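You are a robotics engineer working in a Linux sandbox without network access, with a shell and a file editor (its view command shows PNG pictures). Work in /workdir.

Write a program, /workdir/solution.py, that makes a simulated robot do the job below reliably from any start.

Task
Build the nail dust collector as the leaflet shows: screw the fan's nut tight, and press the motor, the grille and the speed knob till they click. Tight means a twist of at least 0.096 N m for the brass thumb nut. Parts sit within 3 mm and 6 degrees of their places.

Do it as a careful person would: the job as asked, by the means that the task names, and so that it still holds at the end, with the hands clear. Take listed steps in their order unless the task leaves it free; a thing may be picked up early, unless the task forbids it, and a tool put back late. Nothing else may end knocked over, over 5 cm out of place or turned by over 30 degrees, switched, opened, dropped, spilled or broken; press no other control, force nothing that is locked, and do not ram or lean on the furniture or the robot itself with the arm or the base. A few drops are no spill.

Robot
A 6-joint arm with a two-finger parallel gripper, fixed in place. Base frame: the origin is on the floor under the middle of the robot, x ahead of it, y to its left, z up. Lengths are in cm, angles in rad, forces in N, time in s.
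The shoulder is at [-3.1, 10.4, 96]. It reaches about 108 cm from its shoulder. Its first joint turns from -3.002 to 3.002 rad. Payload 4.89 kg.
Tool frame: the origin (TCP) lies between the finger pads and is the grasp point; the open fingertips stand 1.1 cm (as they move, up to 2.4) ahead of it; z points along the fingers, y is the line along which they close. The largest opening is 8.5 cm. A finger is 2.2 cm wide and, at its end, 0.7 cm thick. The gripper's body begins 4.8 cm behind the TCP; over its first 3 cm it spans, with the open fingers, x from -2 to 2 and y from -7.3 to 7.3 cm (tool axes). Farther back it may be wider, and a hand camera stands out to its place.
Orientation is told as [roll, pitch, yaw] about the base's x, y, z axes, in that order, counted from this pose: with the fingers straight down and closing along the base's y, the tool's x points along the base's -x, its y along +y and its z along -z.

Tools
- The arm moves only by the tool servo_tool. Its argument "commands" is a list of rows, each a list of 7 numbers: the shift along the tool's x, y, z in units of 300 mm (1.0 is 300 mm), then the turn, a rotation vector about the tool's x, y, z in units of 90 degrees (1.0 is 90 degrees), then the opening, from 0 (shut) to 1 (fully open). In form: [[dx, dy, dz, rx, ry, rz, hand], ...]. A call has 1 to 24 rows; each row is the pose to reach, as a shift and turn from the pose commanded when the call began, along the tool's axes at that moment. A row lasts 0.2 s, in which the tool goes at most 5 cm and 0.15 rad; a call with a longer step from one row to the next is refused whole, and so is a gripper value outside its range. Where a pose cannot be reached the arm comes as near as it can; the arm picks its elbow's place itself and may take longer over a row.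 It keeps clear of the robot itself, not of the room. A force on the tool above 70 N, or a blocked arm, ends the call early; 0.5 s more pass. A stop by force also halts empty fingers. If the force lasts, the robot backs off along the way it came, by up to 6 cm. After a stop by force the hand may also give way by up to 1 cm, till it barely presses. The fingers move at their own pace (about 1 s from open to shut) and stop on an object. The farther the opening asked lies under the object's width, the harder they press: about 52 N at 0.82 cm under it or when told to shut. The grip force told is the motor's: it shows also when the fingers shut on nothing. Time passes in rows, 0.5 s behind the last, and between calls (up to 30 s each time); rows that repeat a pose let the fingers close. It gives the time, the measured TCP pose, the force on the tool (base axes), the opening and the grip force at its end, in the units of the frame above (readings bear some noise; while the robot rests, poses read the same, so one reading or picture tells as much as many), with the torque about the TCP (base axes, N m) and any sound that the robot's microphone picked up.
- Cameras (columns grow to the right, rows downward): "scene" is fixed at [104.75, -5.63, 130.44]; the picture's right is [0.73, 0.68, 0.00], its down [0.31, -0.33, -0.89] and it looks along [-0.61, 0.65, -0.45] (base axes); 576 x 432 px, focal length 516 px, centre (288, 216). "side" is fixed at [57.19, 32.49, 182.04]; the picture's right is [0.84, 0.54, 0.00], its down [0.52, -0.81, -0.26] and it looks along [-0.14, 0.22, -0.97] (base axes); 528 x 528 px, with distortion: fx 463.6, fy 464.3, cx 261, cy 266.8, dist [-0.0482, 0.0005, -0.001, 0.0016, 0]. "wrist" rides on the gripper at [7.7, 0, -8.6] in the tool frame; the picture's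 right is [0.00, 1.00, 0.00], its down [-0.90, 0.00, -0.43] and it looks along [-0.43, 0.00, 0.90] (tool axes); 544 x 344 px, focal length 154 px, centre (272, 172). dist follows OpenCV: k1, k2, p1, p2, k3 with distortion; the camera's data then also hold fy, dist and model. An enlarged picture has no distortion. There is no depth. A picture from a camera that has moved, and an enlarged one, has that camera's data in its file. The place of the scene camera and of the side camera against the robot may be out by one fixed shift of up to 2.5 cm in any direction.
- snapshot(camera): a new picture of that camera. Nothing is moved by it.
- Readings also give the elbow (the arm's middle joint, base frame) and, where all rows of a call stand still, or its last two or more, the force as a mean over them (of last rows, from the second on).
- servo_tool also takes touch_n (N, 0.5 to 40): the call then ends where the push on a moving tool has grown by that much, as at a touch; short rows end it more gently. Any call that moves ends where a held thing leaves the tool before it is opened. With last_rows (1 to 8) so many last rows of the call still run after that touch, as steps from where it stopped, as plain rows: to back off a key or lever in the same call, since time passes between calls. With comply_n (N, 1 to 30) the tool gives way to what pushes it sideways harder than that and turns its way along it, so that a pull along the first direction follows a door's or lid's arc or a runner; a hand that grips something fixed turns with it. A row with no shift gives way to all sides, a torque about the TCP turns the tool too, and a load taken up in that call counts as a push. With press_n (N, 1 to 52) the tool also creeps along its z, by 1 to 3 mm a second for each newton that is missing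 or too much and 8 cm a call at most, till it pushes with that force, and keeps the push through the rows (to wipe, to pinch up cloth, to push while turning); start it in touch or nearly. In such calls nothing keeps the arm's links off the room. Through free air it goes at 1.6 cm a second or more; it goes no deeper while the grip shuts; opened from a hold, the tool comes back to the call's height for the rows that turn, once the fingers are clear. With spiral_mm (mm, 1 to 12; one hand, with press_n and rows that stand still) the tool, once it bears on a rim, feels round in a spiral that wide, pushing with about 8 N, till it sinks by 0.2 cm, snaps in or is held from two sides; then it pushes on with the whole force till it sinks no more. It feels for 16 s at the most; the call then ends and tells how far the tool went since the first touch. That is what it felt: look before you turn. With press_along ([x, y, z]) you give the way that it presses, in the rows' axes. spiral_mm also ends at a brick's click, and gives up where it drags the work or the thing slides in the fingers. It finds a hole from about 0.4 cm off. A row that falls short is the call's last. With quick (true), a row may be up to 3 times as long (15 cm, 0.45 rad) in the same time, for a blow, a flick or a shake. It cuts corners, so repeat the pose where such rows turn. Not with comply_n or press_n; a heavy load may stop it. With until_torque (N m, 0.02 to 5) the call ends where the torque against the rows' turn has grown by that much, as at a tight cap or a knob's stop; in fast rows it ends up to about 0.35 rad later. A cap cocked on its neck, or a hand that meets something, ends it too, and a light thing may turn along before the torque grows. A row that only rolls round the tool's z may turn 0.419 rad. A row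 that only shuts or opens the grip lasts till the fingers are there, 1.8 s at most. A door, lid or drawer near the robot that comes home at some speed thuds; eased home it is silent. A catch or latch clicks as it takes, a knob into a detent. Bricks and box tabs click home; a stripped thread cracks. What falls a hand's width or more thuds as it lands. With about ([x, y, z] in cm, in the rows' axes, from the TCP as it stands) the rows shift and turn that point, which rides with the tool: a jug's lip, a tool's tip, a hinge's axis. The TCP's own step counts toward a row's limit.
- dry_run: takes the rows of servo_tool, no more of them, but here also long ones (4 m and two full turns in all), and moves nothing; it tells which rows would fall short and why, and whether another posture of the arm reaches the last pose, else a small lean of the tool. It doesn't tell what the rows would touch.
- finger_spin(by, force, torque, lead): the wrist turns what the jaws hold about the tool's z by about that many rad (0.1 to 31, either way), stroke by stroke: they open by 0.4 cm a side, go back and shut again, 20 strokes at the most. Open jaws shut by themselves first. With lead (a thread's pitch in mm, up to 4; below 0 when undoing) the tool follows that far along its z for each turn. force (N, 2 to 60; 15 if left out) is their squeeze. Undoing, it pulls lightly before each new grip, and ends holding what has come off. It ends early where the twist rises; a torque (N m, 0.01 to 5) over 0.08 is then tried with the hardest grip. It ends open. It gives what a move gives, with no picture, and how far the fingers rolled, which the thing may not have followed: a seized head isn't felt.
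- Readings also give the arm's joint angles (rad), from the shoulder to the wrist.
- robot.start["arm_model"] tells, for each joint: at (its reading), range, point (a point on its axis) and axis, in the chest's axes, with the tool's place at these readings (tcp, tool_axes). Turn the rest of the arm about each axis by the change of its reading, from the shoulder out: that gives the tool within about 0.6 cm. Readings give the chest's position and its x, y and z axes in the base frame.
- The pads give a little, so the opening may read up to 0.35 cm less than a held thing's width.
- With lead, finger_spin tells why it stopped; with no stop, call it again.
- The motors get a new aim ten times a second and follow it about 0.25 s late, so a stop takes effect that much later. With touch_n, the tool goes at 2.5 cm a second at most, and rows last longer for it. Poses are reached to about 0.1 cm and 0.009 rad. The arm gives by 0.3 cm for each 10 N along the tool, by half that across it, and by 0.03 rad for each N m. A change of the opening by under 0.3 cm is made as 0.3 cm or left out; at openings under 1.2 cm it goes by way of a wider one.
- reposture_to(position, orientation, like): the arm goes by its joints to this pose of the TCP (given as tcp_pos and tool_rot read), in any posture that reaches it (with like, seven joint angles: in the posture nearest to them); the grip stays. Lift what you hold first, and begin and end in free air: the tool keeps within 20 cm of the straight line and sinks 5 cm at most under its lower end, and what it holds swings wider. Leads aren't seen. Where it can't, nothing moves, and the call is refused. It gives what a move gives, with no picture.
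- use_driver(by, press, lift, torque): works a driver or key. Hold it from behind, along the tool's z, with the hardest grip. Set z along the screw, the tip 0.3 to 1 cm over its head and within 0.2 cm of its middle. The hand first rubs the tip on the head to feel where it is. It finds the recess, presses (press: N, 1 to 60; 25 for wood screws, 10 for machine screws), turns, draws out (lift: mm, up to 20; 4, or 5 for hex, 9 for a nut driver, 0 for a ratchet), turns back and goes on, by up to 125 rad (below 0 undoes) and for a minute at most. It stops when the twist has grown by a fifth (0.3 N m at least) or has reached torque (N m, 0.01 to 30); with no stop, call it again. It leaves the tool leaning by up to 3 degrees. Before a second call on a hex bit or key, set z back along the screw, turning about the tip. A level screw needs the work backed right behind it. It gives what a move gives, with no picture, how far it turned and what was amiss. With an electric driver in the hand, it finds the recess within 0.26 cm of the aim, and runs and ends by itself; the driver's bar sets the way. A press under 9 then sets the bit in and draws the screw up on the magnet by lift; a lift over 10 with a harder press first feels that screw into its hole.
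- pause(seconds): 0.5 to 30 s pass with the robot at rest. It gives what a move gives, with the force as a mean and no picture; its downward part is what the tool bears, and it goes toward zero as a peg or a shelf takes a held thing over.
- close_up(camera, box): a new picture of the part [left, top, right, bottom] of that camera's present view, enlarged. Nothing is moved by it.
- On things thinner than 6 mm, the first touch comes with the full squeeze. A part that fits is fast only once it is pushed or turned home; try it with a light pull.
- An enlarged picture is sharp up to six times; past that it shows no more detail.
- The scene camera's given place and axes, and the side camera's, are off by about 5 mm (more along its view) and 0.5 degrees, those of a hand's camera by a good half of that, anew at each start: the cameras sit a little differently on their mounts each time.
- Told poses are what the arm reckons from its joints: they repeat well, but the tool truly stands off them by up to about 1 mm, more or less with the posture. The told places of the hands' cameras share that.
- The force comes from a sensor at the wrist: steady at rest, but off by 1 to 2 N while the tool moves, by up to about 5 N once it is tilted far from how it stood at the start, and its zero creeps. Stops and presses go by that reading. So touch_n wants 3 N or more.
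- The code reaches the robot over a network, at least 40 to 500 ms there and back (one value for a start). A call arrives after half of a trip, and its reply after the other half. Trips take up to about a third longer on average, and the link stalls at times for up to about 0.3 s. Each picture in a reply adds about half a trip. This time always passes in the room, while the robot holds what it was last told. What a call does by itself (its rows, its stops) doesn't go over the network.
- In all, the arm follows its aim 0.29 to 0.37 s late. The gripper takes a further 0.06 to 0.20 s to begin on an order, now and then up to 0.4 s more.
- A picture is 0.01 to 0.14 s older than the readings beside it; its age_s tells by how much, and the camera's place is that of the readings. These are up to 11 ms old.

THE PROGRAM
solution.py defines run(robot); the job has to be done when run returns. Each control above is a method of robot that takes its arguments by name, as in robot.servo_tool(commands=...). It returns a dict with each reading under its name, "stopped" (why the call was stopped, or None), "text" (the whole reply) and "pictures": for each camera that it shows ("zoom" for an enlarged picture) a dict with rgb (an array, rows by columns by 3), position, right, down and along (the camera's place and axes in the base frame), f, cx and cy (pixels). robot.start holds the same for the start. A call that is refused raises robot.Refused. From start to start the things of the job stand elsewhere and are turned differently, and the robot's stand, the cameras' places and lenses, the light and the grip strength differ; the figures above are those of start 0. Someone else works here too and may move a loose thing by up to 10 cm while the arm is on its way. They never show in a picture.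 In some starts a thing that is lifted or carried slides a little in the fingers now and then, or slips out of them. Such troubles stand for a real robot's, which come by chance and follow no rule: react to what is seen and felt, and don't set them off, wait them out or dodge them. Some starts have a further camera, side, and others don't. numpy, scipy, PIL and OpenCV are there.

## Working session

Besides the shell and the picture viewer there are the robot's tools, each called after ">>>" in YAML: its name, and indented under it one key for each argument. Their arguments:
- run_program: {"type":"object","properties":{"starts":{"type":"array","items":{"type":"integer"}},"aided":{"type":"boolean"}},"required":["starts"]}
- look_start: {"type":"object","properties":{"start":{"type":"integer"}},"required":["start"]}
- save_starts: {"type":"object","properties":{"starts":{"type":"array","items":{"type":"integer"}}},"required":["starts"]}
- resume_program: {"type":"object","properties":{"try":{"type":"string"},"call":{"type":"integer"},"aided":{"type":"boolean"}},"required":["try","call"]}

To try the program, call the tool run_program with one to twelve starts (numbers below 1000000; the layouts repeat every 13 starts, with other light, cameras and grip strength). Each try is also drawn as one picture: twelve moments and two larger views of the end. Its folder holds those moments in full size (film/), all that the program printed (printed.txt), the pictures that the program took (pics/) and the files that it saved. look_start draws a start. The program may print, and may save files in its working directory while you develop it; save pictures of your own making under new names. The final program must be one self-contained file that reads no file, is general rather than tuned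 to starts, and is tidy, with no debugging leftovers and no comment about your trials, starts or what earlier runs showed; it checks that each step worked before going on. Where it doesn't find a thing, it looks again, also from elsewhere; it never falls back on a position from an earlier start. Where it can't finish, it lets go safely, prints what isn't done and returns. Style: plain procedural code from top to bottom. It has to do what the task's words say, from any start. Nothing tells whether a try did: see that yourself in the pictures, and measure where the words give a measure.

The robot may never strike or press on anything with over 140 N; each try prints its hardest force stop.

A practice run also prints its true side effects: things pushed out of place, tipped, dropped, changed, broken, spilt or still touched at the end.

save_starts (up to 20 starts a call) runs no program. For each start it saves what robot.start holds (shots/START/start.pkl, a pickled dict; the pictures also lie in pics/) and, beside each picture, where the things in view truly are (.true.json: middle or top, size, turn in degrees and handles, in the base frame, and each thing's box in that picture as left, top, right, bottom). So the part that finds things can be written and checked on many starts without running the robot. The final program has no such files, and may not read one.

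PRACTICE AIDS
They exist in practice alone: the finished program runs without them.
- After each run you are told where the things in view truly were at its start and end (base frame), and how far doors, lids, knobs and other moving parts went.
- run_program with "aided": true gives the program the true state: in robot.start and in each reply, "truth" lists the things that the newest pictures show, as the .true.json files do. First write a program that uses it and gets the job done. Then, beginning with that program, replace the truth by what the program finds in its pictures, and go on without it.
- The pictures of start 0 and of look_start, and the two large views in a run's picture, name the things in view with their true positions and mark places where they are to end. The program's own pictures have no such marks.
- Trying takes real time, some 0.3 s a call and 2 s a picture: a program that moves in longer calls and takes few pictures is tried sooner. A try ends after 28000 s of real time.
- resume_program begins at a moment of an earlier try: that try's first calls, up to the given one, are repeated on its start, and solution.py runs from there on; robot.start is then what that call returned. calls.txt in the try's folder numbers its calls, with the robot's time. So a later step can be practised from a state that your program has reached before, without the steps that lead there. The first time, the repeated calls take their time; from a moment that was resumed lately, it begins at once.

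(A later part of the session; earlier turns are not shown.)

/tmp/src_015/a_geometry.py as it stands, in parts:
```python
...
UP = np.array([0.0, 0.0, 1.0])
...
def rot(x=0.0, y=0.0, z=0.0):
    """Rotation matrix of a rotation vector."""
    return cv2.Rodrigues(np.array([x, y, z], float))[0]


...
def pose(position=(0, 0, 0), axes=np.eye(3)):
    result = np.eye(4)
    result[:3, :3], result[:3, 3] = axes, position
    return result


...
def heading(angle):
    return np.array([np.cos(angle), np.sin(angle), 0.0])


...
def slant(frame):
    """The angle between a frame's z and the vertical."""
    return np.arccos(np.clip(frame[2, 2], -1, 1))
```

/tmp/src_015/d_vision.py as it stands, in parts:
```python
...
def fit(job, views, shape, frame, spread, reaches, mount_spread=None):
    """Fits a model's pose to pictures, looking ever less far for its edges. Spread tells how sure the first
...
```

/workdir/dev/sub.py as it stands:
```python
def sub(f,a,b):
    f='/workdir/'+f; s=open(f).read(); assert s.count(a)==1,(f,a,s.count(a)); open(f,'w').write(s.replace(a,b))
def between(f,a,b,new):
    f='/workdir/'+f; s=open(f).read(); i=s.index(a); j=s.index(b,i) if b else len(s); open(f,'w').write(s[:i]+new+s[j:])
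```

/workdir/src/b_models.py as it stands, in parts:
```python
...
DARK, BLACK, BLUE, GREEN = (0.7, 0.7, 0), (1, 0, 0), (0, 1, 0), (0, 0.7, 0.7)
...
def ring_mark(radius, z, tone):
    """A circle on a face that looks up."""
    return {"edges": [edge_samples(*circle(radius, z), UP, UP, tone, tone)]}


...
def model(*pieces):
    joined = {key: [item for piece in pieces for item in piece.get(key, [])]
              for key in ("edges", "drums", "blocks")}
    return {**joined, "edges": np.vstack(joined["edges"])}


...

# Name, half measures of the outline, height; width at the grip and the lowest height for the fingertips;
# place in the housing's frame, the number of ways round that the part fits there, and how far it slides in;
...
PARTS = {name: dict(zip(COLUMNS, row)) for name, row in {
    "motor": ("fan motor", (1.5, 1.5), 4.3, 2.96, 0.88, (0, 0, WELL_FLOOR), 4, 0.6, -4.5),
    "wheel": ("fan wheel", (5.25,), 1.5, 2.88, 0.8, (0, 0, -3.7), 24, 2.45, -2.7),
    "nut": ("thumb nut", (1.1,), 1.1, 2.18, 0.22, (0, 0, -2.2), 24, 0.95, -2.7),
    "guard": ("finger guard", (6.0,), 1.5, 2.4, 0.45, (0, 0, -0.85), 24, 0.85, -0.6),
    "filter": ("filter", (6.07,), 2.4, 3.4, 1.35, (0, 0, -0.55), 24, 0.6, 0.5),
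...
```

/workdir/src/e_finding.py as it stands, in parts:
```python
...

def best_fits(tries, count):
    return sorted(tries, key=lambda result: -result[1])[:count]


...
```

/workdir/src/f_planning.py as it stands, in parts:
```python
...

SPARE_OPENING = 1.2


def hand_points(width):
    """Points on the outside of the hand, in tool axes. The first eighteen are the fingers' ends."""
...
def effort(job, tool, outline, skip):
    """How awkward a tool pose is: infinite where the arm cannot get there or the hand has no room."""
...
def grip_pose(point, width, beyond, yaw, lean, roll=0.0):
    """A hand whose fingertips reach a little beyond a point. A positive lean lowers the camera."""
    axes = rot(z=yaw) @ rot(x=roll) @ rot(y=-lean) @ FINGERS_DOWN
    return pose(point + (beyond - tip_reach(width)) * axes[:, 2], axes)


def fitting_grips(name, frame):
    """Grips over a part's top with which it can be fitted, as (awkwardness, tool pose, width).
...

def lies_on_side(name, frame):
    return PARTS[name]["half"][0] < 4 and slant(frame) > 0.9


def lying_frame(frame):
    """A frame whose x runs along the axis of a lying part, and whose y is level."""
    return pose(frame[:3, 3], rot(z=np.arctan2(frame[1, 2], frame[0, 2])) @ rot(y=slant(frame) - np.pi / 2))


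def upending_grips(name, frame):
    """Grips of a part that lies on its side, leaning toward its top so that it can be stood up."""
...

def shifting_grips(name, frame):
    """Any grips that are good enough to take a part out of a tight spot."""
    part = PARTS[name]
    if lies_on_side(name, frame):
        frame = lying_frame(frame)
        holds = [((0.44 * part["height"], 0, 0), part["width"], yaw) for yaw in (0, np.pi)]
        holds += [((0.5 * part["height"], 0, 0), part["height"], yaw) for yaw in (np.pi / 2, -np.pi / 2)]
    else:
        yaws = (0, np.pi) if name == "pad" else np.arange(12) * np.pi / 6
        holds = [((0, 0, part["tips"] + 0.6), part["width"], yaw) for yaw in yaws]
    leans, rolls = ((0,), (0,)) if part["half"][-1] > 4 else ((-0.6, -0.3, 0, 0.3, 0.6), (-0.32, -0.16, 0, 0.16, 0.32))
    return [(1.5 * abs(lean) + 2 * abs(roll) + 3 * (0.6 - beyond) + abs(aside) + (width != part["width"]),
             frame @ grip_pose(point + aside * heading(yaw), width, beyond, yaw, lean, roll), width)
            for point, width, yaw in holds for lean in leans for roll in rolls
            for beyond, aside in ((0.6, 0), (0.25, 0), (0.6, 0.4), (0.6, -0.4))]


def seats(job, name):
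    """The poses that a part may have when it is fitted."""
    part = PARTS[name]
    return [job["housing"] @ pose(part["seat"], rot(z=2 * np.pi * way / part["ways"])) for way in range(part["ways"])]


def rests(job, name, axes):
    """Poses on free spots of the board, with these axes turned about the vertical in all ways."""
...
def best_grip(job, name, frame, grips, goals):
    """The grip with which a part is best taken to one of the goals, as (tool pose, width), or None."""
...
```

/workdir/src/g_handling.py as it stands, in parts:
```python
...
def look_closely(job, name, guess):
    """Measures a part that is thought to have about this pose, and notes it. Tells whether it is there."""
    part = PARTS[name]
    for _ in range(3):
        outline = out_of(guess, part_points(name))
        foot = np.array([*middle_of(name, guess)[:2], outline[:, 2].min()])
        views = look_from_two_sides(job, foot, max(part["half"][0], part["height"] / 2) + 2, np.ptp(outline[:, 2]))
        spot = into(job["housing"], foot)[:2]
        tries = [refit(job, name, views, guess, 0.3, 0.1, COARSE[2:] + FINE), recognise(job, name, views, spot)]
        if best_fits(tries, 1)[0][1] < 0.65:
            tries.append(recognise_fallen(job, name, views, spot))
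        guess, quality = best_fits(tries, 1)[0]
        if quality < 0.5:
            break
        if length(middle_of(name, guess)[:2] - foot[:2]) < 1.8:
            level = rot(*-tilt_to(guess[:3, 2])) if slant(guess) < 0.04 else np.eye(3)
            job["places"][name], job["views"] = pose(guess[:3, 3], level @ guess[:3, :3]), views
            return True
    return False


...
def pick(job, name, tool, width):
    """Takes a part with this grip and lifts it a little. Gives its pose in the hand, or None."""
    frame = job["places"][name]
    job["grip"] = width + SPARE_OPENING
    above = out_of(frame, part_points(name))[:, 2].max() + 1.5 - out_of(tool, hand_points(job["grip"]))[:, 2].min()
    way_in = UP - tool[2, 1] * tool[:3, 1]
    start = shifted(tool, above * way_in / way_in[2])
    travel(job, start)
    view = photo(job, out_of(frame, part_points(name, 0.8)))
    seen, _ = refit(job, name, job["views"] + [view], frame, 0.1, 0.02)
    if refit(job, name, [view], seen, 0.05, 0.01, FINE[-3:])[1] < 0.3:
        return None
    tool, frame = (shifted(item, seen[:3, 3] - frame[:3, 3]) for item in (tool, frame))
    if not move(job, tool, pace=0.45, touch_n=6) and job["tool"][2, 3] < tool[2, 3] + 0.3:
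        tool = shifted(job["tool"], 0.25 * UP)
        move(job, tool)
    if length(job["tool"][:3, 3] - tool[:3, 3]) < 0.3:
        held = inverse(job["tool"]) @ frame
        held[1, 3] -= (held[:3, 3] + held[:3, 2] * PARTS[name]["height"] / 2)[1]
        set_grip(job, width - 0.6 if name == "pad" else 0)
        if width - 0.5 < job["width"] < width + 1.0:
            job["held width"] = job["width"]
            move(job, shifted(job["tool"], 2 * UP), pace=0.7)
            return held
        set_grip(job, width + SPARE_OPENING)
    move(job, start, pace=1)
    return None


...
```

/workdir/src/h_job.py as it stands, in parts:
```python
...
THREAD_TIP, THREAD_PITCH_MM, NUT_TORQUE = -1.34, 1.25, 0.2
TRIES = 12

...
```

```bash
cd /workdir && cat build.sh b.sh ev.sh dl.sh && cat dev/x_d.py dev/x_drop.py dev/off.py dev/tap.py dev/truth.py && cat /tmp/ng.py /tmp/t4.py
```

```text
#!/bin/bash
cd /workdir; cat src/*.py "$@" > solution.py; python3 -c "import ast;ast.parse(open('solution.py').read())"
#!/bin/bash
cd /workdir; ./build.sh dev/tap.py dev/truth.py dev/x_d.py
#!/bin/bash
# unusual events of a batch of runs
for d in $(ls -d /workdir/runs/$1_start* | sort -V); do echo "== ${d##*/} $(head -1 $d/dev.txt | sed 's/array//g; s/np.float64//' | cut -c9-60) snaps: $(grep 'heard: snap' $d/dev.txt | grep -o 'F=\[[^]]*\]' | tr -d '\n' | tr -s ' ')"
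grep -v "spin tips\|heard: snap\|^housing\|^END\|^\[23\] survey" $d/dev.txt | sed "s/array//; s/'err', //; s/; the commanded pose is now the measured one//" | grep -i "false\|fail\|lost\|spiral_mm': 3} \[\|survey\|stopped\|heard\|Not done\|error\|None" | grep -v "spiral_mm': 3} e=" | cut -c1-${2:-150} | head -${3:-12}; done
#!/bin/bash
# drop log
for d in $(ls -d /workdir/runs/$1_start${2:-*} | sort -V); do echo "== ${d##*/}"
grep -v "spin tips\|heard: snap\|^housing\|^END\| hand q\| press \(7 \|20\|36\|52\)\|pick ok\|touch  " $d/dev.txt | sed "s/array//; s/'err', //; s/; the commanded pose is now the measured one//; s/(\+\[/[/; s/\])/]/" | tr -s ' ' | cut -c1-${3:-130} ; done

VERBOSE=False
def short(reply):
    skip = ('time','tcp_pos','tool_rot','ft_force','torque','gripper_width','grasp_force','joint','elbow','chest','mean force')
    t=' | '.join(l for l in reply['text'].splitlines() if not l.startswith(skip))
    if 'changed by as much as was asked' in t and 'heard' not in t: return 'touch'
    return t[:260]
def tell(job, reply, what):
    job['truth'] = reply.get('truth', job.get('truth'))
    s=short(reply)
    if s and s!='touch': print(f"    [{job['robot'].n}] {what} F={np.round(job['force'],1)} w={job['width']} {s}")
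_refit,_recognise,_look,_pick,_pih,_lower,_press,_plan,_survey,_run,_fh,_record=refit,recognise,look_closely,pick,pose_in_hand,lower_onto,press,plan,survey,run,find_housing,record
def mark(views,name,F,q,phase):
    for v in views:
        for l in LOG:
            if l['n']==v['n']: l.update(name=name,F=F,q=q,tag=f"{name} {phase} q{q:.2f}",phase=phase)
def loc(job,F): return np.round(into(job['housing'],F[:3,3]),2)
def refit(job,name,views,frame,*a):
    F,q=_refit(job,name,views,frame,*a); job['last']=(F,q,views)
    if job.get('phase') in('pre','hand'): mark(views[-1:],name,F,q,job['phase'])
    return F,q
def look_closely(job,name,guess):
    job['phase']='look'; ok=_look(job,name,guess); F=job['places'][name] if ok else job['last'][0]; views=job['last'][2]
    q=_refit(job,name,views,F,.02,.005,FINE[-2:])[1]; mark(views,name,F,q,'look')
    t=job['robot'].truth and true_of(job,WORD[name])
    for l in LOG[-2:]: l['guess']=guess
    print(f"[{job['robot'].n}] {name} look {ok} q{q:.2f} at {loc(job,F)} slant {slant(F):.2f}",('err',np.round(out_of(F,PARTS[name]['height']/2*UP)-t['centre'],2),t['tilt']) if t else '')
    return ok
def plan(job,name):
    g,goals,final=_plan(job,name)
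    print('  plan',None if g is None else f"lean {np.degrees(np.arccos(min(1,-g[0][2,2]))):.0f} roll {posture(job,g[0])['roll']:.1f} w {g[1]}",'final' if final else 'REST')
    return g,goals,final
def pick(job,name,*a):
    job['phase']='pre'; h=_pick(job,name,*a); print(f"  [{job['robot'].n}] pick {'ok' if h is not None else 'FAILED'} preq {job['last'][1]:.2f} w {job['width']}"); return h
def pose_in_hand(job,name,held):
    job['phase']='hand'; h=_pih(job,name,held); LOG[-1]['held']=held
    print(f"  [{job['robot'].n}] hand q{job['last'][1]:.2f}",'POOR' if h is held else f"{np.round(h[:3,3]-held[:3,3],2)} {np.round(rotvec(h[:3,:3]@held[:3,:3].T),3)}"); return h
def lower_onto(job,name,held,*a):
    job['carrying']=name; h=_lower(job,name,held,*a); job['h']=h; job['carrying']=None
    print(f"  [{job['robot'].n}] touch",'' if holding(job) else 'LOST', f"{loc(job,job['tool']@h)} F {np.round(job['force'],1)}"); return h
def press(job,force,**o):
    r=_press(job,force,**o)
    if force>1 and job.get('h') is not None: print(f"  [{job['robot'].n}] press {force} {o or ''} {loc(job,job['tool']@job['h'])} F {np.round(job['force'],1)}")
    return r
def survey(job,st,wanted,last):
    job['phase']='survey'; n=len(LOG); k=0
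    for g in _survey(job,st,wanted,last):
        if k==0:
            for l in LOG[n:]: l.update(phase='survey',name=wanted,last=last,fitted=list(job['fitted']),places=dict(job['places']))
        print(f"[{job['robot'].n}] survey{len(st)} {wanted} #{k} {loc(job,g)} {slant(g):.2f}"); k+=1
        yield g
_ch=check_housing
def check_housing(job):
    b=job['housing']; _ch(job); print('  check_housing',np.round(into(b,job['housing'][:3,3]),2),round(job['housing'][1,0]-b[1,0],3))
def record(job,reply):
    r=_record(job,reply); job['force']=np.array(reply.get('mean force',reply['ft_force']),float)
    if 'fingers rolled' in reply: print(f"  [{job['robot'].n}] spin tips {loc(job,job['tool'])-[0,0,tip_reach(2.2)]} {short(reply)}")
    return r
JOB=[]
def find_housing(job):
    JOB.append(job); ok=_fh(job); print('housing',ok and (job['housing'][:3,3],round(job['housing'][1,0],4),job['mount'][:3,3]-CAMERA_MOUNT[:3,3])); return ok
def run(robot):
    import io,contextlib,traceback
    buf=io.StringIO()
    try:
        with contextlib.redirect_stdout(buf): _run(Tap(robot))
    except Exception: buf.write(traceback.format_exc())
    try:
        T=robot.snapshot(camera='wrist').get('truth'); TT={n:next((t for t in T or [] if w in t['name']),None) for n,w in {**WORD,'housing':'housing'}.items()}
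        if TT['housing']: buf.write('END '+str(TT['housing']['centre'])+str(TT['housing']['yaw'])+' '+' '.join(f"{n}{np.round(np.array(t['centre'])-TT['housing']['centre']-[0,2.28,2.6],2)}{t['tilt']}" for n,t in TT.items() if t and n!='housing')+'\n')
    except Exception: pass
    open('dev.txt','w').write(buf.getvalue())
    job=JOB[-1]; dump(dict(H=job.get('housing'),mount=job['mount'],arm=job['arm'],places=job['places'])); JOB.clear(); LOG.clear()
    print([l for l in buf.getvalue().splitlines() if not l.startswith('END')][-1],job['robot'].n)

# emulated slips: every part is let go once, somewhere on its way
_travel=travel; DROPPED=set(); RNG=[]
DROP_PARTS=list(PARTS)
def travel(job,goal,load=None):
    name=job.get('carrying')
    if load is None or name in DROPPED or name not in DROP_PARTS: return _travel(job,goal,load)
    if not RNG: RNG.append(np.random.default_rng(int(abs(job['mount'][0,3]*1e6))%99991))
    if name=='motor' and RNG[0].random()<.4: return _travel(job,goal,load)
    DROPPED.add(name)
    steps = [job["tool"]] + path(job, [goal], 3.0)
    heights = [safe_height(job, step, load) for step in steps]
    heights = np.minimum(np.maximum.accumulate(heights), np.maximum.accumulate(heights[::-1])[::-1])
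    stops = [within_reach(job, shifted(step, (height - step[2, 3]) * UP), 0.5) for step, height in zip(steps, heights)]
    poses=[within_reach(job,p,.2) for p in path(job,stops,3.5)]; k=int(RNG[0].integers(2,len(poses)))
    if k>18: send(job,poses[:k-10]); poses=poses[k-10:]; k=10
    back=inverse(job['tool']); rows=[]; poses=(poses+[poses[-1]]*4)[:k+4]
    for i,p in enumerate(poses):
        s=back@p; rows.append([float(v) for v in [*s[:3,3]/30,*rotvec(s[:3,:3])/(np.pi/2),min(1,(job['grip'] if i<k else job['held width']+2.5)/8.5)]])
    r=record(job,job['robot'].servo_tool(commands=rows)); job['grip']=job['held width']+2.5
    print('  DROP',name,'row',k,'at',loc(job,poses[k]),short(r)[:60])
    return False
# offline helpers
import pickle,sys,glob
sys.path.insert(0,'/workdir')
src=''.join(open(f).read() for f in sorted(glob.glob('/workdir/src/*.py')))+open('/workdir/dev/tap.py').read()
exec(compile(src,'src','exec'))
from mont import mont
def load(run):
    L=pickle.load(open(f'/workdir/runs/{run}/log.pkl','rb'))
    for v in L['views']: v['colours']=colours(v['rgb'])
    return L['views'],L['extra']


# ================= DEV ONLY =================
import pickle as _pk, time as _tm
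np.set_printoptions(precision=3, suppress=True, linewidth=200)
LOG = []
_send, _photo, _fit = send, photo, fit
VERBOSE = True
def short(reply):
    skip = ('time','tcp_pos','tool_rot','ft_force','torque','gripper_width','grasp_force','joint','elbow','chest','mean force')
    return ' | '.join(l.replace("the force on the tool changed by as much as was asked; the commanded pose now lies on the row's line, as far along as the tool got",'touch') for l in reply['text'].splitlines() if not l.startswith(skip))
def tell(job, reply, what):
    job['truth'] = reply.get('truth', job.get('truth'))
    if VERBOSE or reply['stopped'] or short(reply):
        print(f"  [{job['robot'].n}] t={reply['time']:.0f} {what} p={job['tool'][:3,3]} F={job['force']} w={job['width']} gf={reply['grasp_force']} {short(reply)}")
def send(job, poses, **o):
    r = _send(job, poses, **o)
    e = job['tool'][:3,3]-poses[-1][:3,3]; a = rotvec(job['tool'][:3,:3]@poses[-1][:3,:3].T)
    tell(job, r, f"servo{len(poses)} { {k:v for k,v in o.items() if k!='press_along'} or ''} e={np.round(e,2)} a={length(a):.3f}")
    return r
def photo(job, points):
    v = _photo(job, points)
    v['n'] = job['robot'].n
    v['truth'] = job['robot'].truth
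    LOG.append({k: x for k, x in v.items() if k != 'colours'})
    return v
class Tap:
    def __init__(s, robot): s.r = robot; s.n = 0; s.start = robot.start; s.Refused = robot.Refused; s.truth = robot.start.get('truth')
    def __getattr__(s, k):
        f = getattr(s.r, k)
        def g(**kw):
            s.n += 1
            out = f(**kw)
            if out.get('truth'): s.truth = out['truth']
            return out
        return g
def overlay(job, view, shape, frame):
    im = view['rgb'].copy(); eye = camera_of(job, view)[:3,3]
    P = out_of(frame, visible_edges(shape, into(frame, eye))[:,:3]); keep = np.ones(len(P), bool)
    if shape['blocks'] or shape['drums']:
        for f, o in view['blockers']: keep &= ~hidden(o, into(f, P), into(f, eye))
    if 'housing' in job: keep &= ~hidden_by_housing(job['housing'], P, eye)
    for u in project(job, view, P[keep]):
        if abs(u).max() < 3000: cv2.circle(im, tuple(np.round(u*16).astype(int).tolist()), 16, (255,0,0), -1, cv2.LINE_AA, 4)
    return im
def dump(extra=None):
    _pk.dump(dict(views=LOG, extra=extra), open('log.pkl', 'wb'))
def new_job(robot):
    job = {'robot': Tap(robot), 'clicks': 0, 'grip': 8.5, 'mount': CAMERA_MOUNT.copy()}
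    job['arm'] = arm_lengths(robot.start['arm_model'], robot.start['chest position'])
    record(job, robot.start)
    return job
def true_of(job, word):
    return next((t for t in job['robot'].truth if word in t['name']), None)
import json as _json
WORD={'motor':'fan motor','wheel':'fan wheel','nut':'thumb nut','guard':'finger guard','filter':'pleated','grille':'top grille','knob':'speed knob','pad':'wrist pad'}
def truth_frame(name,t,H=None):
    c=np.array(t['centre'],float); y=np.radians(t['yaw']); tl=np.radians(t['tilt'])
    if name=='motor' and tl>1: A=rot(z=y)@rot(y=tl)
    elif tl>.03 and H is not None:
        l=into(H,c); d=[abs(l[0]-31.5),abs(l[0]+31.5),abs(l[1]+22.7),abs(l[1]-8.3)]; out=[0,np.pi,-np.pi/2,np.pi/2][int(np.argmin(d))]
        A=rot(z=out)@rot(y=tl)@rot(z=y-out)
    else: A=rot(z=y)
    return pose(c-A[:,2]*PARTS[name]['height']/2,A)
HXY={0:(47,70.67),1:(42,80.67),2:(47,60.67),3:(42,65.67),4:(42,75.67),5:(47,65.67),6:(47,65.67),7:(47,75.67),8:(47,75.67),9:(52,65.67),10:(57,65.67),11:(52,70.67),12:(47,60.67)}
def truth_job(st):
    S=_pk.load(open(f'/workdir/shots/{st}/start.pkl','rb')); T=_json.load(open(f'/workdir/shots/{st}/pics/000_side.true.json'))['things']
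    H=pose([*HXY[st%13],81.0]); job={'held width':None,'fitted':[],'housing':H,'board':BOARD_BOX,'mount':CAMERA_MOUNT,'arm':arm_lengths(S['arm_model'],S['chest position'])}
    job['places']={n:truth_frame(n,next(t for t in T if w in t['name']),H) for n,w in WORD.items()}
    return job
exec(open('/workdir/dev/off.py').read())
def case(run,name,n):
    V,E=load(run); v=[v for v in V if v.get('name')==name and v['n']==n][0]; S=[s for s in V if s.get('phase')=='survey' and s['n']<n][-1]
    job={'housing':E['H'],'board':BOARD_BOX,'mount':E['mount'],'arm':E['arm'],'fitted':S['fitted'],'places':dict(S['places'])}; job['places'][name]=v['F']
    return job
def why(job,name,tool,width):
    o=hand_points(width+SPARE_OPENING); st=posture(job,tool); P=np.vstack([out_of(tool,o),st['links']]); r,f=room_gap(job,P,name),floor_gap(job,P)
    return st['spare'],st['roll'],st['bend'],r[:-3].min(),f[18:-3].min(),f[:18].min(),r[-3:].min(),effort(job,tool,o,name)
if __name__=='__main__':
  for run,name,n in (('017_start8','nut',171),('017_start10','knob',301)):
    job=case(run,name,n); F=job['places'][name]; print(name,(inverse(job['housing'])@F)[:3,2:].T, {k:into(job['housing'],f[:3,3]).round(1) for k,f in job['places'].items() if k=='pad'})
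    G=shifting_grips(name,F); W=np.array([why(job,name,t,w) for c,t,w in G]); print('feasible',np.isfinite(W[:,-1]).sum())
    for i in np.argsort(-np.minimum(W[:,3],np.minimum(W[:,4],W[:,5]+.13)))[:4]: print(i,G[i][2],W[i])
    R=rests(job,name,lying_frame(F)[:3,:3].T@F[:3,:3]); o=hand_points(PARTS[name]['width']+1.2); e=np.array([effort(job,upending_grips(name,r)[1][1],o,name) for r in R]); print('rests',len(R),(e<1).sum(),np.sort(e)[:5])
exec(open('/workdir/dev/off.py').read()); exec(open('/workdir/dev/truth.py').read())
import time
for st in range(13):
    job=truth_job(st); line=[]; t=time.time()
    for name in PARTS:
        for k in range(4):
            F=job['places'][name]; g,goals,final=plan(job,name)
            if g is None: line.append(name+' NONE'); break
            held=inverse(g[0])@F; G,c=best_goal(job,name,held,g[1],goals); T=G@inverse(held)
            line.append(f"{name if k==0 else ''}{'' if final else '*'}:{np.degrees(np.arccos(-g[0][2,2])):.0f}/{posture(job,g[0])['roll']:.1f}"+('' if final else f">{np.round(into(job['housing'],G[:3,3])[:2])}{np.degrees(np.arccos(-T[2,2])):.0f}/{posture(job,T)['roll']:.1f}"))
            job['places'][name]=G
            if final: job['fitted'].append(name); break
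    print(st,' '.join(line),round(time.time()-t,1))
```

```bash
cd /workdir; cat dev/show.py dev/drops.py; ls runs | tail -30
```

```text
# usage: show.py RUN "filter expr on v,i" [cols] [scale]
exec(open('/workdir/dev/off.py').read())
V,E=load(sys.argv[1]); job={'mount':E['mount'],'housing':E['H']}
W=[(i,v) for i,v in enumerate(V) if eval(sys.argv[2],{'i':i,'name':v.get('name'),'phase':v.get('phase'),'n':v['n']})][:12]
mont([overlay(job,v,MODELS[v['name']],v['F']) if 'F' in v else v['rgb'] for i,v in W],int(sys.argv[3]) if len(sys.argv)>3 else 3,'/workdir/v/a.png',float(sys.argv[4]) if len(sys.argv)>4 else 1,[f"{i} [{v['n']}] {v.get('tag','')}" for i,v in W])
import sys,glob,re
for d in sorted(glob.glob(f'/workdir/runs/{sys.argv[1]}_start*'),key=lambda s:int(s.split('start')[1])):
    L=open(d+'/dev.txt').read().splitlines(); out=[]
    for i,l in enumerate(L):
        m=re.match(r'\s+DROP (\w+)',l)
        if m or 'left the tool' in l:
            n=next((x for x in L[i:] if ' look ' in x),'')
            t=re.search(r'(\w+) look (\w+) q(\S+) at \[(.*?)\] slant (\S+) .*?(\d+)\)?$',n)
            if t: p=[float(v) for v in t[4].split()]; out.append(f"{'' if m else 'REAL '}{t[1]}({p[0]:.0f},{p[1]:.0f},{p[2]:.0f}){t[6]}{'' if t[2]=='True' else '?'}")
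    print(d.split('_')[-1],' '.join(out))
012_start20
012_start21
012_start22
012_start23
012_start24
012_start25
013_start0
013_start1
014_start0
014_start2
014_start3
014_start4
015_start10
015_start11
015_start12
015_start5
015_start6
015_start7
015_start8
015_start9
016_start1
016_start2
016_start3
016_start7
017_start10
017_start4
017_start5
017_start6
017_start8
017_start9
```

```bash
cd /workdir && rm -rf /tmp/src_017 && cp -r src /tmp/src_017 && cat > /tmp/e1.py <<'EOF'
exec(open('dev/sub.py').read())
F='src/f_planning.py'
between(F,'def lies_on_side','def lying_frame','''def lies_on_side(name, frame):
    return PARTS[name]["half"][0] < 4 and 0.9 < slant(frame) <= UPSIDE_DOWN


''')
sub(F,'SPARE_OPENING = 1.2\n','SPARE_OPENING = 1.2\nUPSIDE_DOWN = 2.3\n')
between(F,'def shifting_grips','def seats','''def shifting_grips(name, frame):
    """Any grips that are good enough to take a part out of a tight spot."""
    part, yaws = PARTS[name], (0, np.pi) if name == "pad" else np.arange(12) * np.pi / 6
    if lies_on_side(name, frame):
        frame = lying_frame(frame)
        holds = [(4 * abs(np.sin(2 * yaw)) + abs(np.sin(yaw)), (0.46 * part["height"], 0, 0), yaw,
                  part["width"] * abs(np.cos(yaw)) + part["height"] * abs(np.sin(yaw))) for yaw in yaws]
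    else:
        holds = [(0, (0, 0, part["tips"] + 0.6), yaw, part["width"]) for yaw in yaws]
    leans, rolls = ((0,), (0,)) if part["half"][-1] > 4 else (0.3 * np.arange(-2, 3), 0.16 * np.arange(-3, 4))
    return [(cost + 1.5 * abs(lean) + 2 * abs(roll) + 3 * (0.6 - beyond) + abs(aside),
             frame @ grip_pose(point + aside * heading(yaw), width, beyond, yaw, lean, roll), round(width, 2))
            for cost, point, yaw, width in holds for lean in leans for roll in rolls
            for beyond, aside in ((0.6, 0), (0.25, 0), (0.6, 0.4), (0.6, -0.4), (0.25, 0.6), (0.25, -0.6))]


''')
between(F,'def plan',None,'''def least_effort(job, name, grips):
    outline = hand_points(PARTS[name]["width"] + SPARE_OPENING)
    return min(effort(job, tool, outline, name) for _, tool, _ in grips)


def lying_rests(job, name, axes):
    """Free poses with these axes from which a part is easily stood up."""
    return [rest for rest in rests(job, name, axes) if least_effort(job, name, upending_grips(name, rest)[1:2]) < 1]


def next_steps(job, name):
    """The steps that bring a loose part nearer to its seat, the most direct first, as (grips, goals, to the seat).
    A part that is upside down is laid on its side, one on its side is stood up, and one that stands is fitted.
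    Where the hand has no room for that, the part is first taken to a free spot."""
    frame = job["places"][name]
    if slant(frame) > UPSIDE_DOWN:
        upright = overturned(name, frame)
        if slant(upright) < 0.15:
            sides = [pose(upright[:3, 3], rot(z=yaw) @ rot(y=0.01)) for yaw in np.arange(24) * np.pi / 12]
            side = min(sides, key=lambda side: least_effort(job, name, upending_grips(name, side)))
            yield upending_grips(name, side), lying_rests(job, name, lying_frame(side)[:3, :3].T @ frame[:3, :3]), False
        yield shifting_grips(name, upright), rests(job, name, rot(x=np.pi)), False
    elif lies_on_side(name, frame):
        yield upending_grips(name, frame), rests(job, name, np.eye(3)), False
        yield shifting_grips(name, frame), lying_rests(job, name, lying_frame(frame)[:3, :3].T @ frame[:3, :3]), False
    else:
        yield fitting_grips(name, frame), seats(job, name), True
        free = [rest for rest in rests(job, name, np.eye(3))
                if name != "pad" or least_effort(job, name, fitting_grips(name, rest)[1:2]) < 1]
        yield shifting_grips(name, frame), free, False


def plan(job, name):
    """The first of these steps for which there is a grip, as (grip, goals, to the seat). The grip may be None."""
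    for grips, goals, to_seat in next_steps(job, name):
        grip = best_grip(job, name, job["places"][name], grips, goals)
        if grip is not None:
            return grip, goals, to_seat
    return None, [], False
''')
E='src/e_finding.py'
sub(E,'''def best_fits(tries, count):''','''def overturned(name, frame):
    """The pose of a part that takes up the same room with its ends swapped."""
    return frame @ pose(PARTS[name]["height"] * UP, rot(x=np.pi))


def which_way_up(job, name, views, frame, expected):
    """The nut and the knob have the same outline at both ends, and are taken to point as expected.
    But a standing knob tells its underside by its bore."""
    if name == "knob" and not lies_on_side(name, frame):
        upright = frame if frame[2, 2] > 0 else overturned(name, frame)
        bore_on_top = fit(job, views, KNOB_BORE, upright, [0.03] * 3 + [0] * 3, [0.06, 0.05, 0.05])[1] > 0.35
        return overturned(name, upright) if bore_on_top else upright
    swapped = name in ("nut", "knob") and frame[:3, 2] @ expected[:3, 2] < -0.5
    return overturned(name, frame) if swapped else frame


def best_fits(tries, count):''')
sub('src/b_models.py','''# Name, half measures''','''KNOB_BORE = model(ring_mark(0.33, 1.85, BLACK))

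# Name, half measures''')
sub('src/b_models.py','''}

KNOB_BORE''','''}
KNOB_BORE''')
G='src/g_handling.py'
sub(G,'''        guess, quality = best_fits(tries, 1)[0]
        if quality < 0.5:
            break
''','''        found, quality = best_fits(tries, 1)[0]
        if quality < 0.5:
            break
        guess = which_way_up(job, name, views, found, guess)
''')
sub(G,'''        if width - 0.5 < job["width"] < width + 1.0:''','''        if min(PARTS[name]["width"], PARTS[name]["height"]) - 0.5 < job["width"] < width + 1.0:''')
H='src/h_job.py'
sub(H,'TRIES = 12','TRIES = 16')
EOF
python3 /tmp/e1.py && cat dev/sub.py && grep -n "half\"\]\[0\] < 4\|lies_on_side" src/*.py; ./dl.sh 017 10 160 | sed -n '1,200p' | grep -n -i "nut\|spin" | head -40; grep -h "spin tips" runs/015_start5/dev.txt runs/015_start6/dev.txt | cut -c1-220
```

```text
def sub(f,a,b):
    f='/workdir/'+f; s=open(f).read(); assert s.count(a)==1,(f,a,s.count(a)); open(f,'w').write(s.replace(a,b))
def between(f,a,b,new):
    f='/workdir/'+f; s=open(f).read(); i=s.index(a); j=s.index(b,i) if b else len(s); open(f,'w').write(s[:i]+new+s[j:])
src/e_finding.py:228:    if name == "knob" and not lies_on_side(name, frame):
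src/f_planning.py:95:def lies_on_side(name, frame):
src/f_planning.py:96:    return PARTS[name]["half"][0] < 4 and 0.9 < slant(frame) <= UPSIDE_DOWN
src/f_planning.py:117:    if lies_on_side(name, frame):
src/f_planning.py:198:    elif lies_on_side(name, frame):
14:[89] nut look True q0.85 at [-14.33 -18.93 -6.18] slant 0.00 [ 0.14, -0.06, 0.09], 0)
16: DROP nut row 4 at [ -9.59 -12.65 6.03] heard: thud
18:[102] survey3 nut #0 [-10.23 -13.39 -5.93] 0.07
19:[106] nut look True q0.84 at [-10.14 -13.33 -6.14] slant 0.00 [ 0.05, -0.07, 0.12], 0)
22:[116] nut look True q0.85 at [ -9.52 -13.33 -6.16] slant 0.00 [ 0.17, -0.07, 0.11], 0)
24:[132] nut look True q0.85 at [-27.38 -16.59 -6.2 ] slant 0.00 [0.11, 0.03, 0.06], 0)
26:[149] nut look True q0.80 at [ 0.03 0.01 -1.34] slant 0.00 [ 0.06, -0.05, 0.13], 0)
27:[163] nut look True q0.85 at [ 0.07 0. -2.11] slant 0.05 [ 0.07, -0.06, 0.05], 0)
  [142] spin tips [ 0.04   0.01  -1.283] fingers rolled: 12.497 | strokes: 6
  [144] spin tips [ 0.03   0.03  -1.593] fingers rolled: 12.497 | strokes: 6
  [146] spin tips [-0.02   0.01  -1.753] fingers rolled: 10.123 | strokes: 6 | stopped: the twist at the wrist rose to the torque asked for
  [148] spin tips [-0.02   0.02  -1.853] fingers rolled: 0.017 | strokes: 2 | stopped: the twist at the wrist rose to the torque asked for
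  [105] spin tips [ 0.01  -0.04  -1.313] fingers rolled: 12.497 | strokes: 6
  [107] spin tips [ 0.04  -0.05  -1.703] fingers rolled: 12.497 | strokes: 6
  [109] spin tips [-0.01   0.01  -1.883] fingers rolled: 10.629 | strokes: 6 | stopped: the twist at the wrist rose to the torque asked for
  [111] spin tips [ 0.01   0.01  -1.903] fingers rolled: 0.017 | strokes: 2 | stopped: the twist at the wrist rose to the torque asked for
```

```bash
cd /workdir && for d in runs/016_start* runs/017_start*; do n=$(grep -c "spin tips" $d/dev.txt); echo $d $n $(tail -2 $d/dev.txt | grep -v END | cut -c1-100); done; python3 dev/drops.py 016; python3 dev/drops.py 017
```

```text
runs/016_start1 0 Not done: fan wheel, thumb nut, finger guard, filter, grille, speed knob, wrist pad.
runs/016_start2 4 Not done: speed knob, wrist pad.
runs/016_start3 0 Not done: thumb nut, finger guard, filter, grille, speed knob, wrist pad.
runs/016_start7 0 Not done: fan wheel, thumb nut, finger guard, filter, grille, speed knob, wrist pad.
runs/017_start10 4 Not done: speed knob, wrist pad.
runs/017_start4 4 The dust collector is built.
runs/017_start5 4 Not done: wrist pad.
runs/017_start6 63 Not done: thumb nut, finger guard, filter, grille, speed knob, wrist pad.
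runs/017_start8 0 Not done: thumb nut, finger guard, filter, grille, speed knob, wrist pad.
runs/017_start9 4 Not done: speed knob, wrist pad.
start1 REAL motor(0,-13,-0)90? motor(-11,-12,-7)0?
start2 motor(-18,-10,-5)90 wheel(-18,-7,-6)0? nut(5,-7,-1)90? REAL nut(-27,-11,-6)0 guard(15,3,3)0? filter(1,-0,-1)4? grille(20,-13,-1)0? knob(9,5,-1)0
start3 REAL motor(-13,-8,-3)116? motor(-15,-10,-5)90 wheel(-1,-1,0)0? nut(-1,1,-1)180?
start7 motor(-21,-11,-5)90? wheel(-3,-1,4)180?
start4 motor(5,-17,-6)0 wheel(0,-1,-1)5 nut(2,-3,-3)5 guard(20,3,-6)0 filter(-19,4,-6)0 grille(17,-11,-5)7 knob(9,2,0)0 pad(-5,-15,-6)0
start5 motor(-15,-5,-4)116 wheel(-30,-14,-6)0 nut(0,0,-1)0 guard(13,1,-2)40 filter(-11,3,-1)53 grille(26,-16,-6)0 knob(8,5,0)0 pad(-2,-17,-6)180?
start6 motor(-20,-11,-5)90 wheel(-19,-14,-6)0 nut(4,-13,-6)180
start8 motor(-25,-9,-4)116 wheel(-6,-4,0)0 nut(-6,-16,-5)90
start9 motor(13,-5,-5)90 wheel(-6,-4,0)0 nut(3,-0,-3)5 guard(0,-0,-0)9 filter(-13,2,-3)37 grille(17,-9,-6)0 knob(4,-10,0)90 REAL knob(-18,-11,-6)180
start10 wheel(-5,-3,0)0 nut(-10,-13,-6)0 guard(17,1,-6)0 filter(-2,1,0)5 grille(22,-13,-5)9 knob(14,4,-5)90
```

```bash
cd /workdir && grep -n "nut\|spin\|touch\|hand q" runs/017_start6/dev.txt | sed -n 8,32p | cut -c1-170; echo; grep -n "nut\|spin\|touch\|hand q" runs/017_start10/dev.txt | sed -n 8,32p | cut -c1-170; sed -n 1,200p runs/016_start3/dev.txt | tail -14 | cut -c1-170
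```

```text
33:  [107] touch LOST [-11.72  -8.44   3.14] F [0.1 0.1 0.1]
38:  [126] hand q0.78 [-0.02 -0.   -0.05] [-0.004 -0.014 -0.   ]
39:  [128] touch  [-0.05  0.   -3.58] F [ 0.5 -0.2  0.4]
42:[139] nut look True q0.86 at [ 10.17 -22.83  -6.32] slant 0.67 ('err', array([ 0.07,  0.01, -0.04]), 39)
45:  DROP nut row 6 at [  5.53 -13.39   6.18] 
46:  [145] touch LOST [ 2.84 -6.2   3.58] F [ 0.6  0.3 -0.1]
47:[152] survey3 nut #0 [  3.69 -13.35  -6.  ] 0.07
48:[156] nut look True q0.74 at [  3.72 -13.3   -6.18] slant 0.07 ('err', array([0.05, 0.08, 0.01]), 180)
51:  [164] hand q0.60 [ 0.1   0.01 -0.14] [-0.041  0.07   0.001]
52:  [166] touch  [-25.46 -16.58  -6.04] F [0.8 0.3 0.7]
53:[172] nut look True q0.74 at [-25.4  -16.56  -6.22] slant 0.05 ('err', array([ 0.01,  0.1 , -0.02]), 180)
56:  [180] hand q0.52 [ 0.06 -0.01 -0.04] [0.019 0.026 0.   ]
57:  [182] touch  [-0.02 -0.01 -2.07] F [0.5 0.  0.5]
58:[189] nut look True q0.76 at [ 0.01  0.03 -2.16] slant 0.05 ('err', array([ 0.01,  0.05, -0.07]), 180)
59:  [192] spin tips [ 0.06  -0.02  -1.843] fingers rolled: 12.497 | strokes: 6
60:  [194] spin tips [-0.06  -0.08  -2.123] fingers rolled: 12.497 | strokes: 6
61:  [196] spin tips [ 0.04   0.04  -2.163] fingers rolled: 12.497 | strokes: 6
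62:  [198] spin tips [ 0.03  -0.01  -2.523] fingers rolled: 12.497 | strokes: 6
63:  [200] spin tips [ 0.01   0.08  -2.723] fingers rolled: 12.497 | strokes: 6
64:  [202] spin tips [-0.03  -0.    -3.023] fingers rolled: 12.497 | strokes: 6
65:  [204] spin tips [ 0.01  -0.02  -3.013] fingers rolled: 12.497 | strokes: 6
66:[209] nut look True q0.73 at [ 0.1  -0.04 -2.19] slant 0.08 ('err', array([-0.02,  0.09, -0.1 ]), 180)
67:  [212] spin tips [-0.01   0.07  -1.813] fingers rolled: 12.497 | strokes: 6
68:  [214] spin tips [-0.02   0.01  -2.123] fingers rolled: 12.497 | strokes: 6
69:  [216] spin tips [ 0.01   0.04  -2.163] fingers rolled: 12.497 | strokes: 6

30:  [95] touch LOST [-4.86 -6.28  3.29] F [ 0.6  0.9 -0.2]
31:[102] survey3 nut #0 [-10.23 -13.39  -5.93] 0.07
32:[106] nut look True q0.84 at [-10.14 -13.33  -6.14] slant 0.00 ('err', array([ 0.05, -0.07,  0.12]), 0)
35:[116] nut look True q0.85 at [ -9.52 -13.33  -6.16] slant 0.00 ('err', array([ 0.17, -0.07,  0.11]), 0)
38:  [124] hand q0.75 [-0.02  0.02 -0.04] [-0.016  0.038 -0.005]
39:  [126] touch  [-27.4  -16.6   -6.09] F [-0.7 -0.2  0.1]
40:[132] nut look True q0.85 at [-27.38 -16.59  -6.2 ] slant 0.00 ('err', array([0.11, 0.03, 0.06]), 0)
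43:  [140] hand q0.67 [ 0.04 -0.04 -0.05] [-0.009  0.003 -0.   ]
44:  [142] touch  [ 0.04 -0.02 -1.32] F [-0.8  0.  -1.3]
45:[149] nut look True q0.80 at [ 0.03  0.01 -1.34] slant 0.00 ('err', array([ 0.06, -0.05,  0.13]), 0)
46:  [152] spin tips [-0.01   0.05  -1.353] fingers rolled: 12.497 | strokes: 6
47:  [154] spin tips [-0.01   0.06  -1.433] fingers rolled: 12.497 | strokes: 6
48:  [156] spin tips [ 0.05   0.06  -1.553] fingers rolled: 10.42 | strokes: 6 | stopped: the twist at the wrist rose to the torque asked for
49:  [158] spin tips [-0.01   0.01  -1.753] fingers rolled: 0.0 | strokes: 2 | stopped: the twist at the wrist rose to the torque asked for
50:[163] nut look True q0.85 at [ 0.07  0.   -2.11] slant 0.05 ('err', array([ 0.07, -0.06,  0.05]), 0)
55:  [173] touch LOST [8.03 0.27 3.39] F [-1.6 -0.8  0. ]
60:  [192] hand q0.82 [ 0.06 -0.02 -0.03] [-0.001 -0.001  0.   ]
61:  [194] touch  [-0.01 -0.04 -0.79] F [-0.7  0.4  0.5]
68:  [211] touch LOST [-0.01  0.07  3.39] F [-0.1 -0.1 -0.6]
73:  [230] hand q0.83 [ 0.07 -0.02 -0.02] [-0.005 -0.008  0.   ]
74:  [232] touch  [ 0.01  0.09 -0.58] F [-0.2  0.9 -0.2]
81:  [249] touch LOST [ 17.29 -10.45   3.4 ] F [-0.8 -0.1 -0.2]
86:  [268] hand q0.80 [ 0.02 -0.01  0.03] [-0.01   0.001  0.001]
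87:  [270] touch  [-0.01  0.02  0.17] F [-0.6 -0.2  0.3]
97:  [290] touch LOST [8.32 5.03 3.38] F [-0.7  0.1 -0.1]
  [150] touch  [-0.04  0.03 -3.6 ] F [-0.5  0.6  0.1]
  [151] press 7  [-0.04  0.04 -3.61] F [-2.1 -1.   6.5]
[157] wheel look True q0.74 at [-0.07  0.03 -3.66] slant 0.00 ('err', array([ 0.05, -0.19, -0.06]), 0)
[161] nut look True q0.85 at [  2.49 -24.04  -6.91] slant 0.00 ('err', array([0.01, 0.05, 0.09]), 0)
  plan lean 0 roll -1.0 w 2.18 final
  [166] pick ok preq 0.78 w 2.12
  DROP nut row 8 at [ 0.55 -5.34  5.9 ] 
  [167] touch LOST [-0.13  0.04  3.26] F [-0.2  0.  -0.8]
[172] nut look False q0.22 at [-0.84  0.55 -0.83] slant 1.43 ('err', array([-1.42, 10.65, -0.61]), 180)
[178] survey3 nut #0 [ 0.45 -9.65 -0.53] 0.07
[182] nut look True q0.75 at [ 0.5  -9.56 -0.71] slant 0.09 ('err', array([ 0.08,  0.01, -0.01]), 180)
  plan None REST
Not done: thumb nut, finger guard, filter, grille, speed knob, wrist pad.
END [42.0, 63.4, 78.4]0.0 motor[ 0.    0.02 -3.4 ]0 wheel[-0.1   0.22 -2.9 ]0 nut[ 0.4  -9.58 -0.2 ]180 guard[24.    0.82 -5.5 ]0 filter[-28.3    1.82  -5.  ]0 grille[ 23
```

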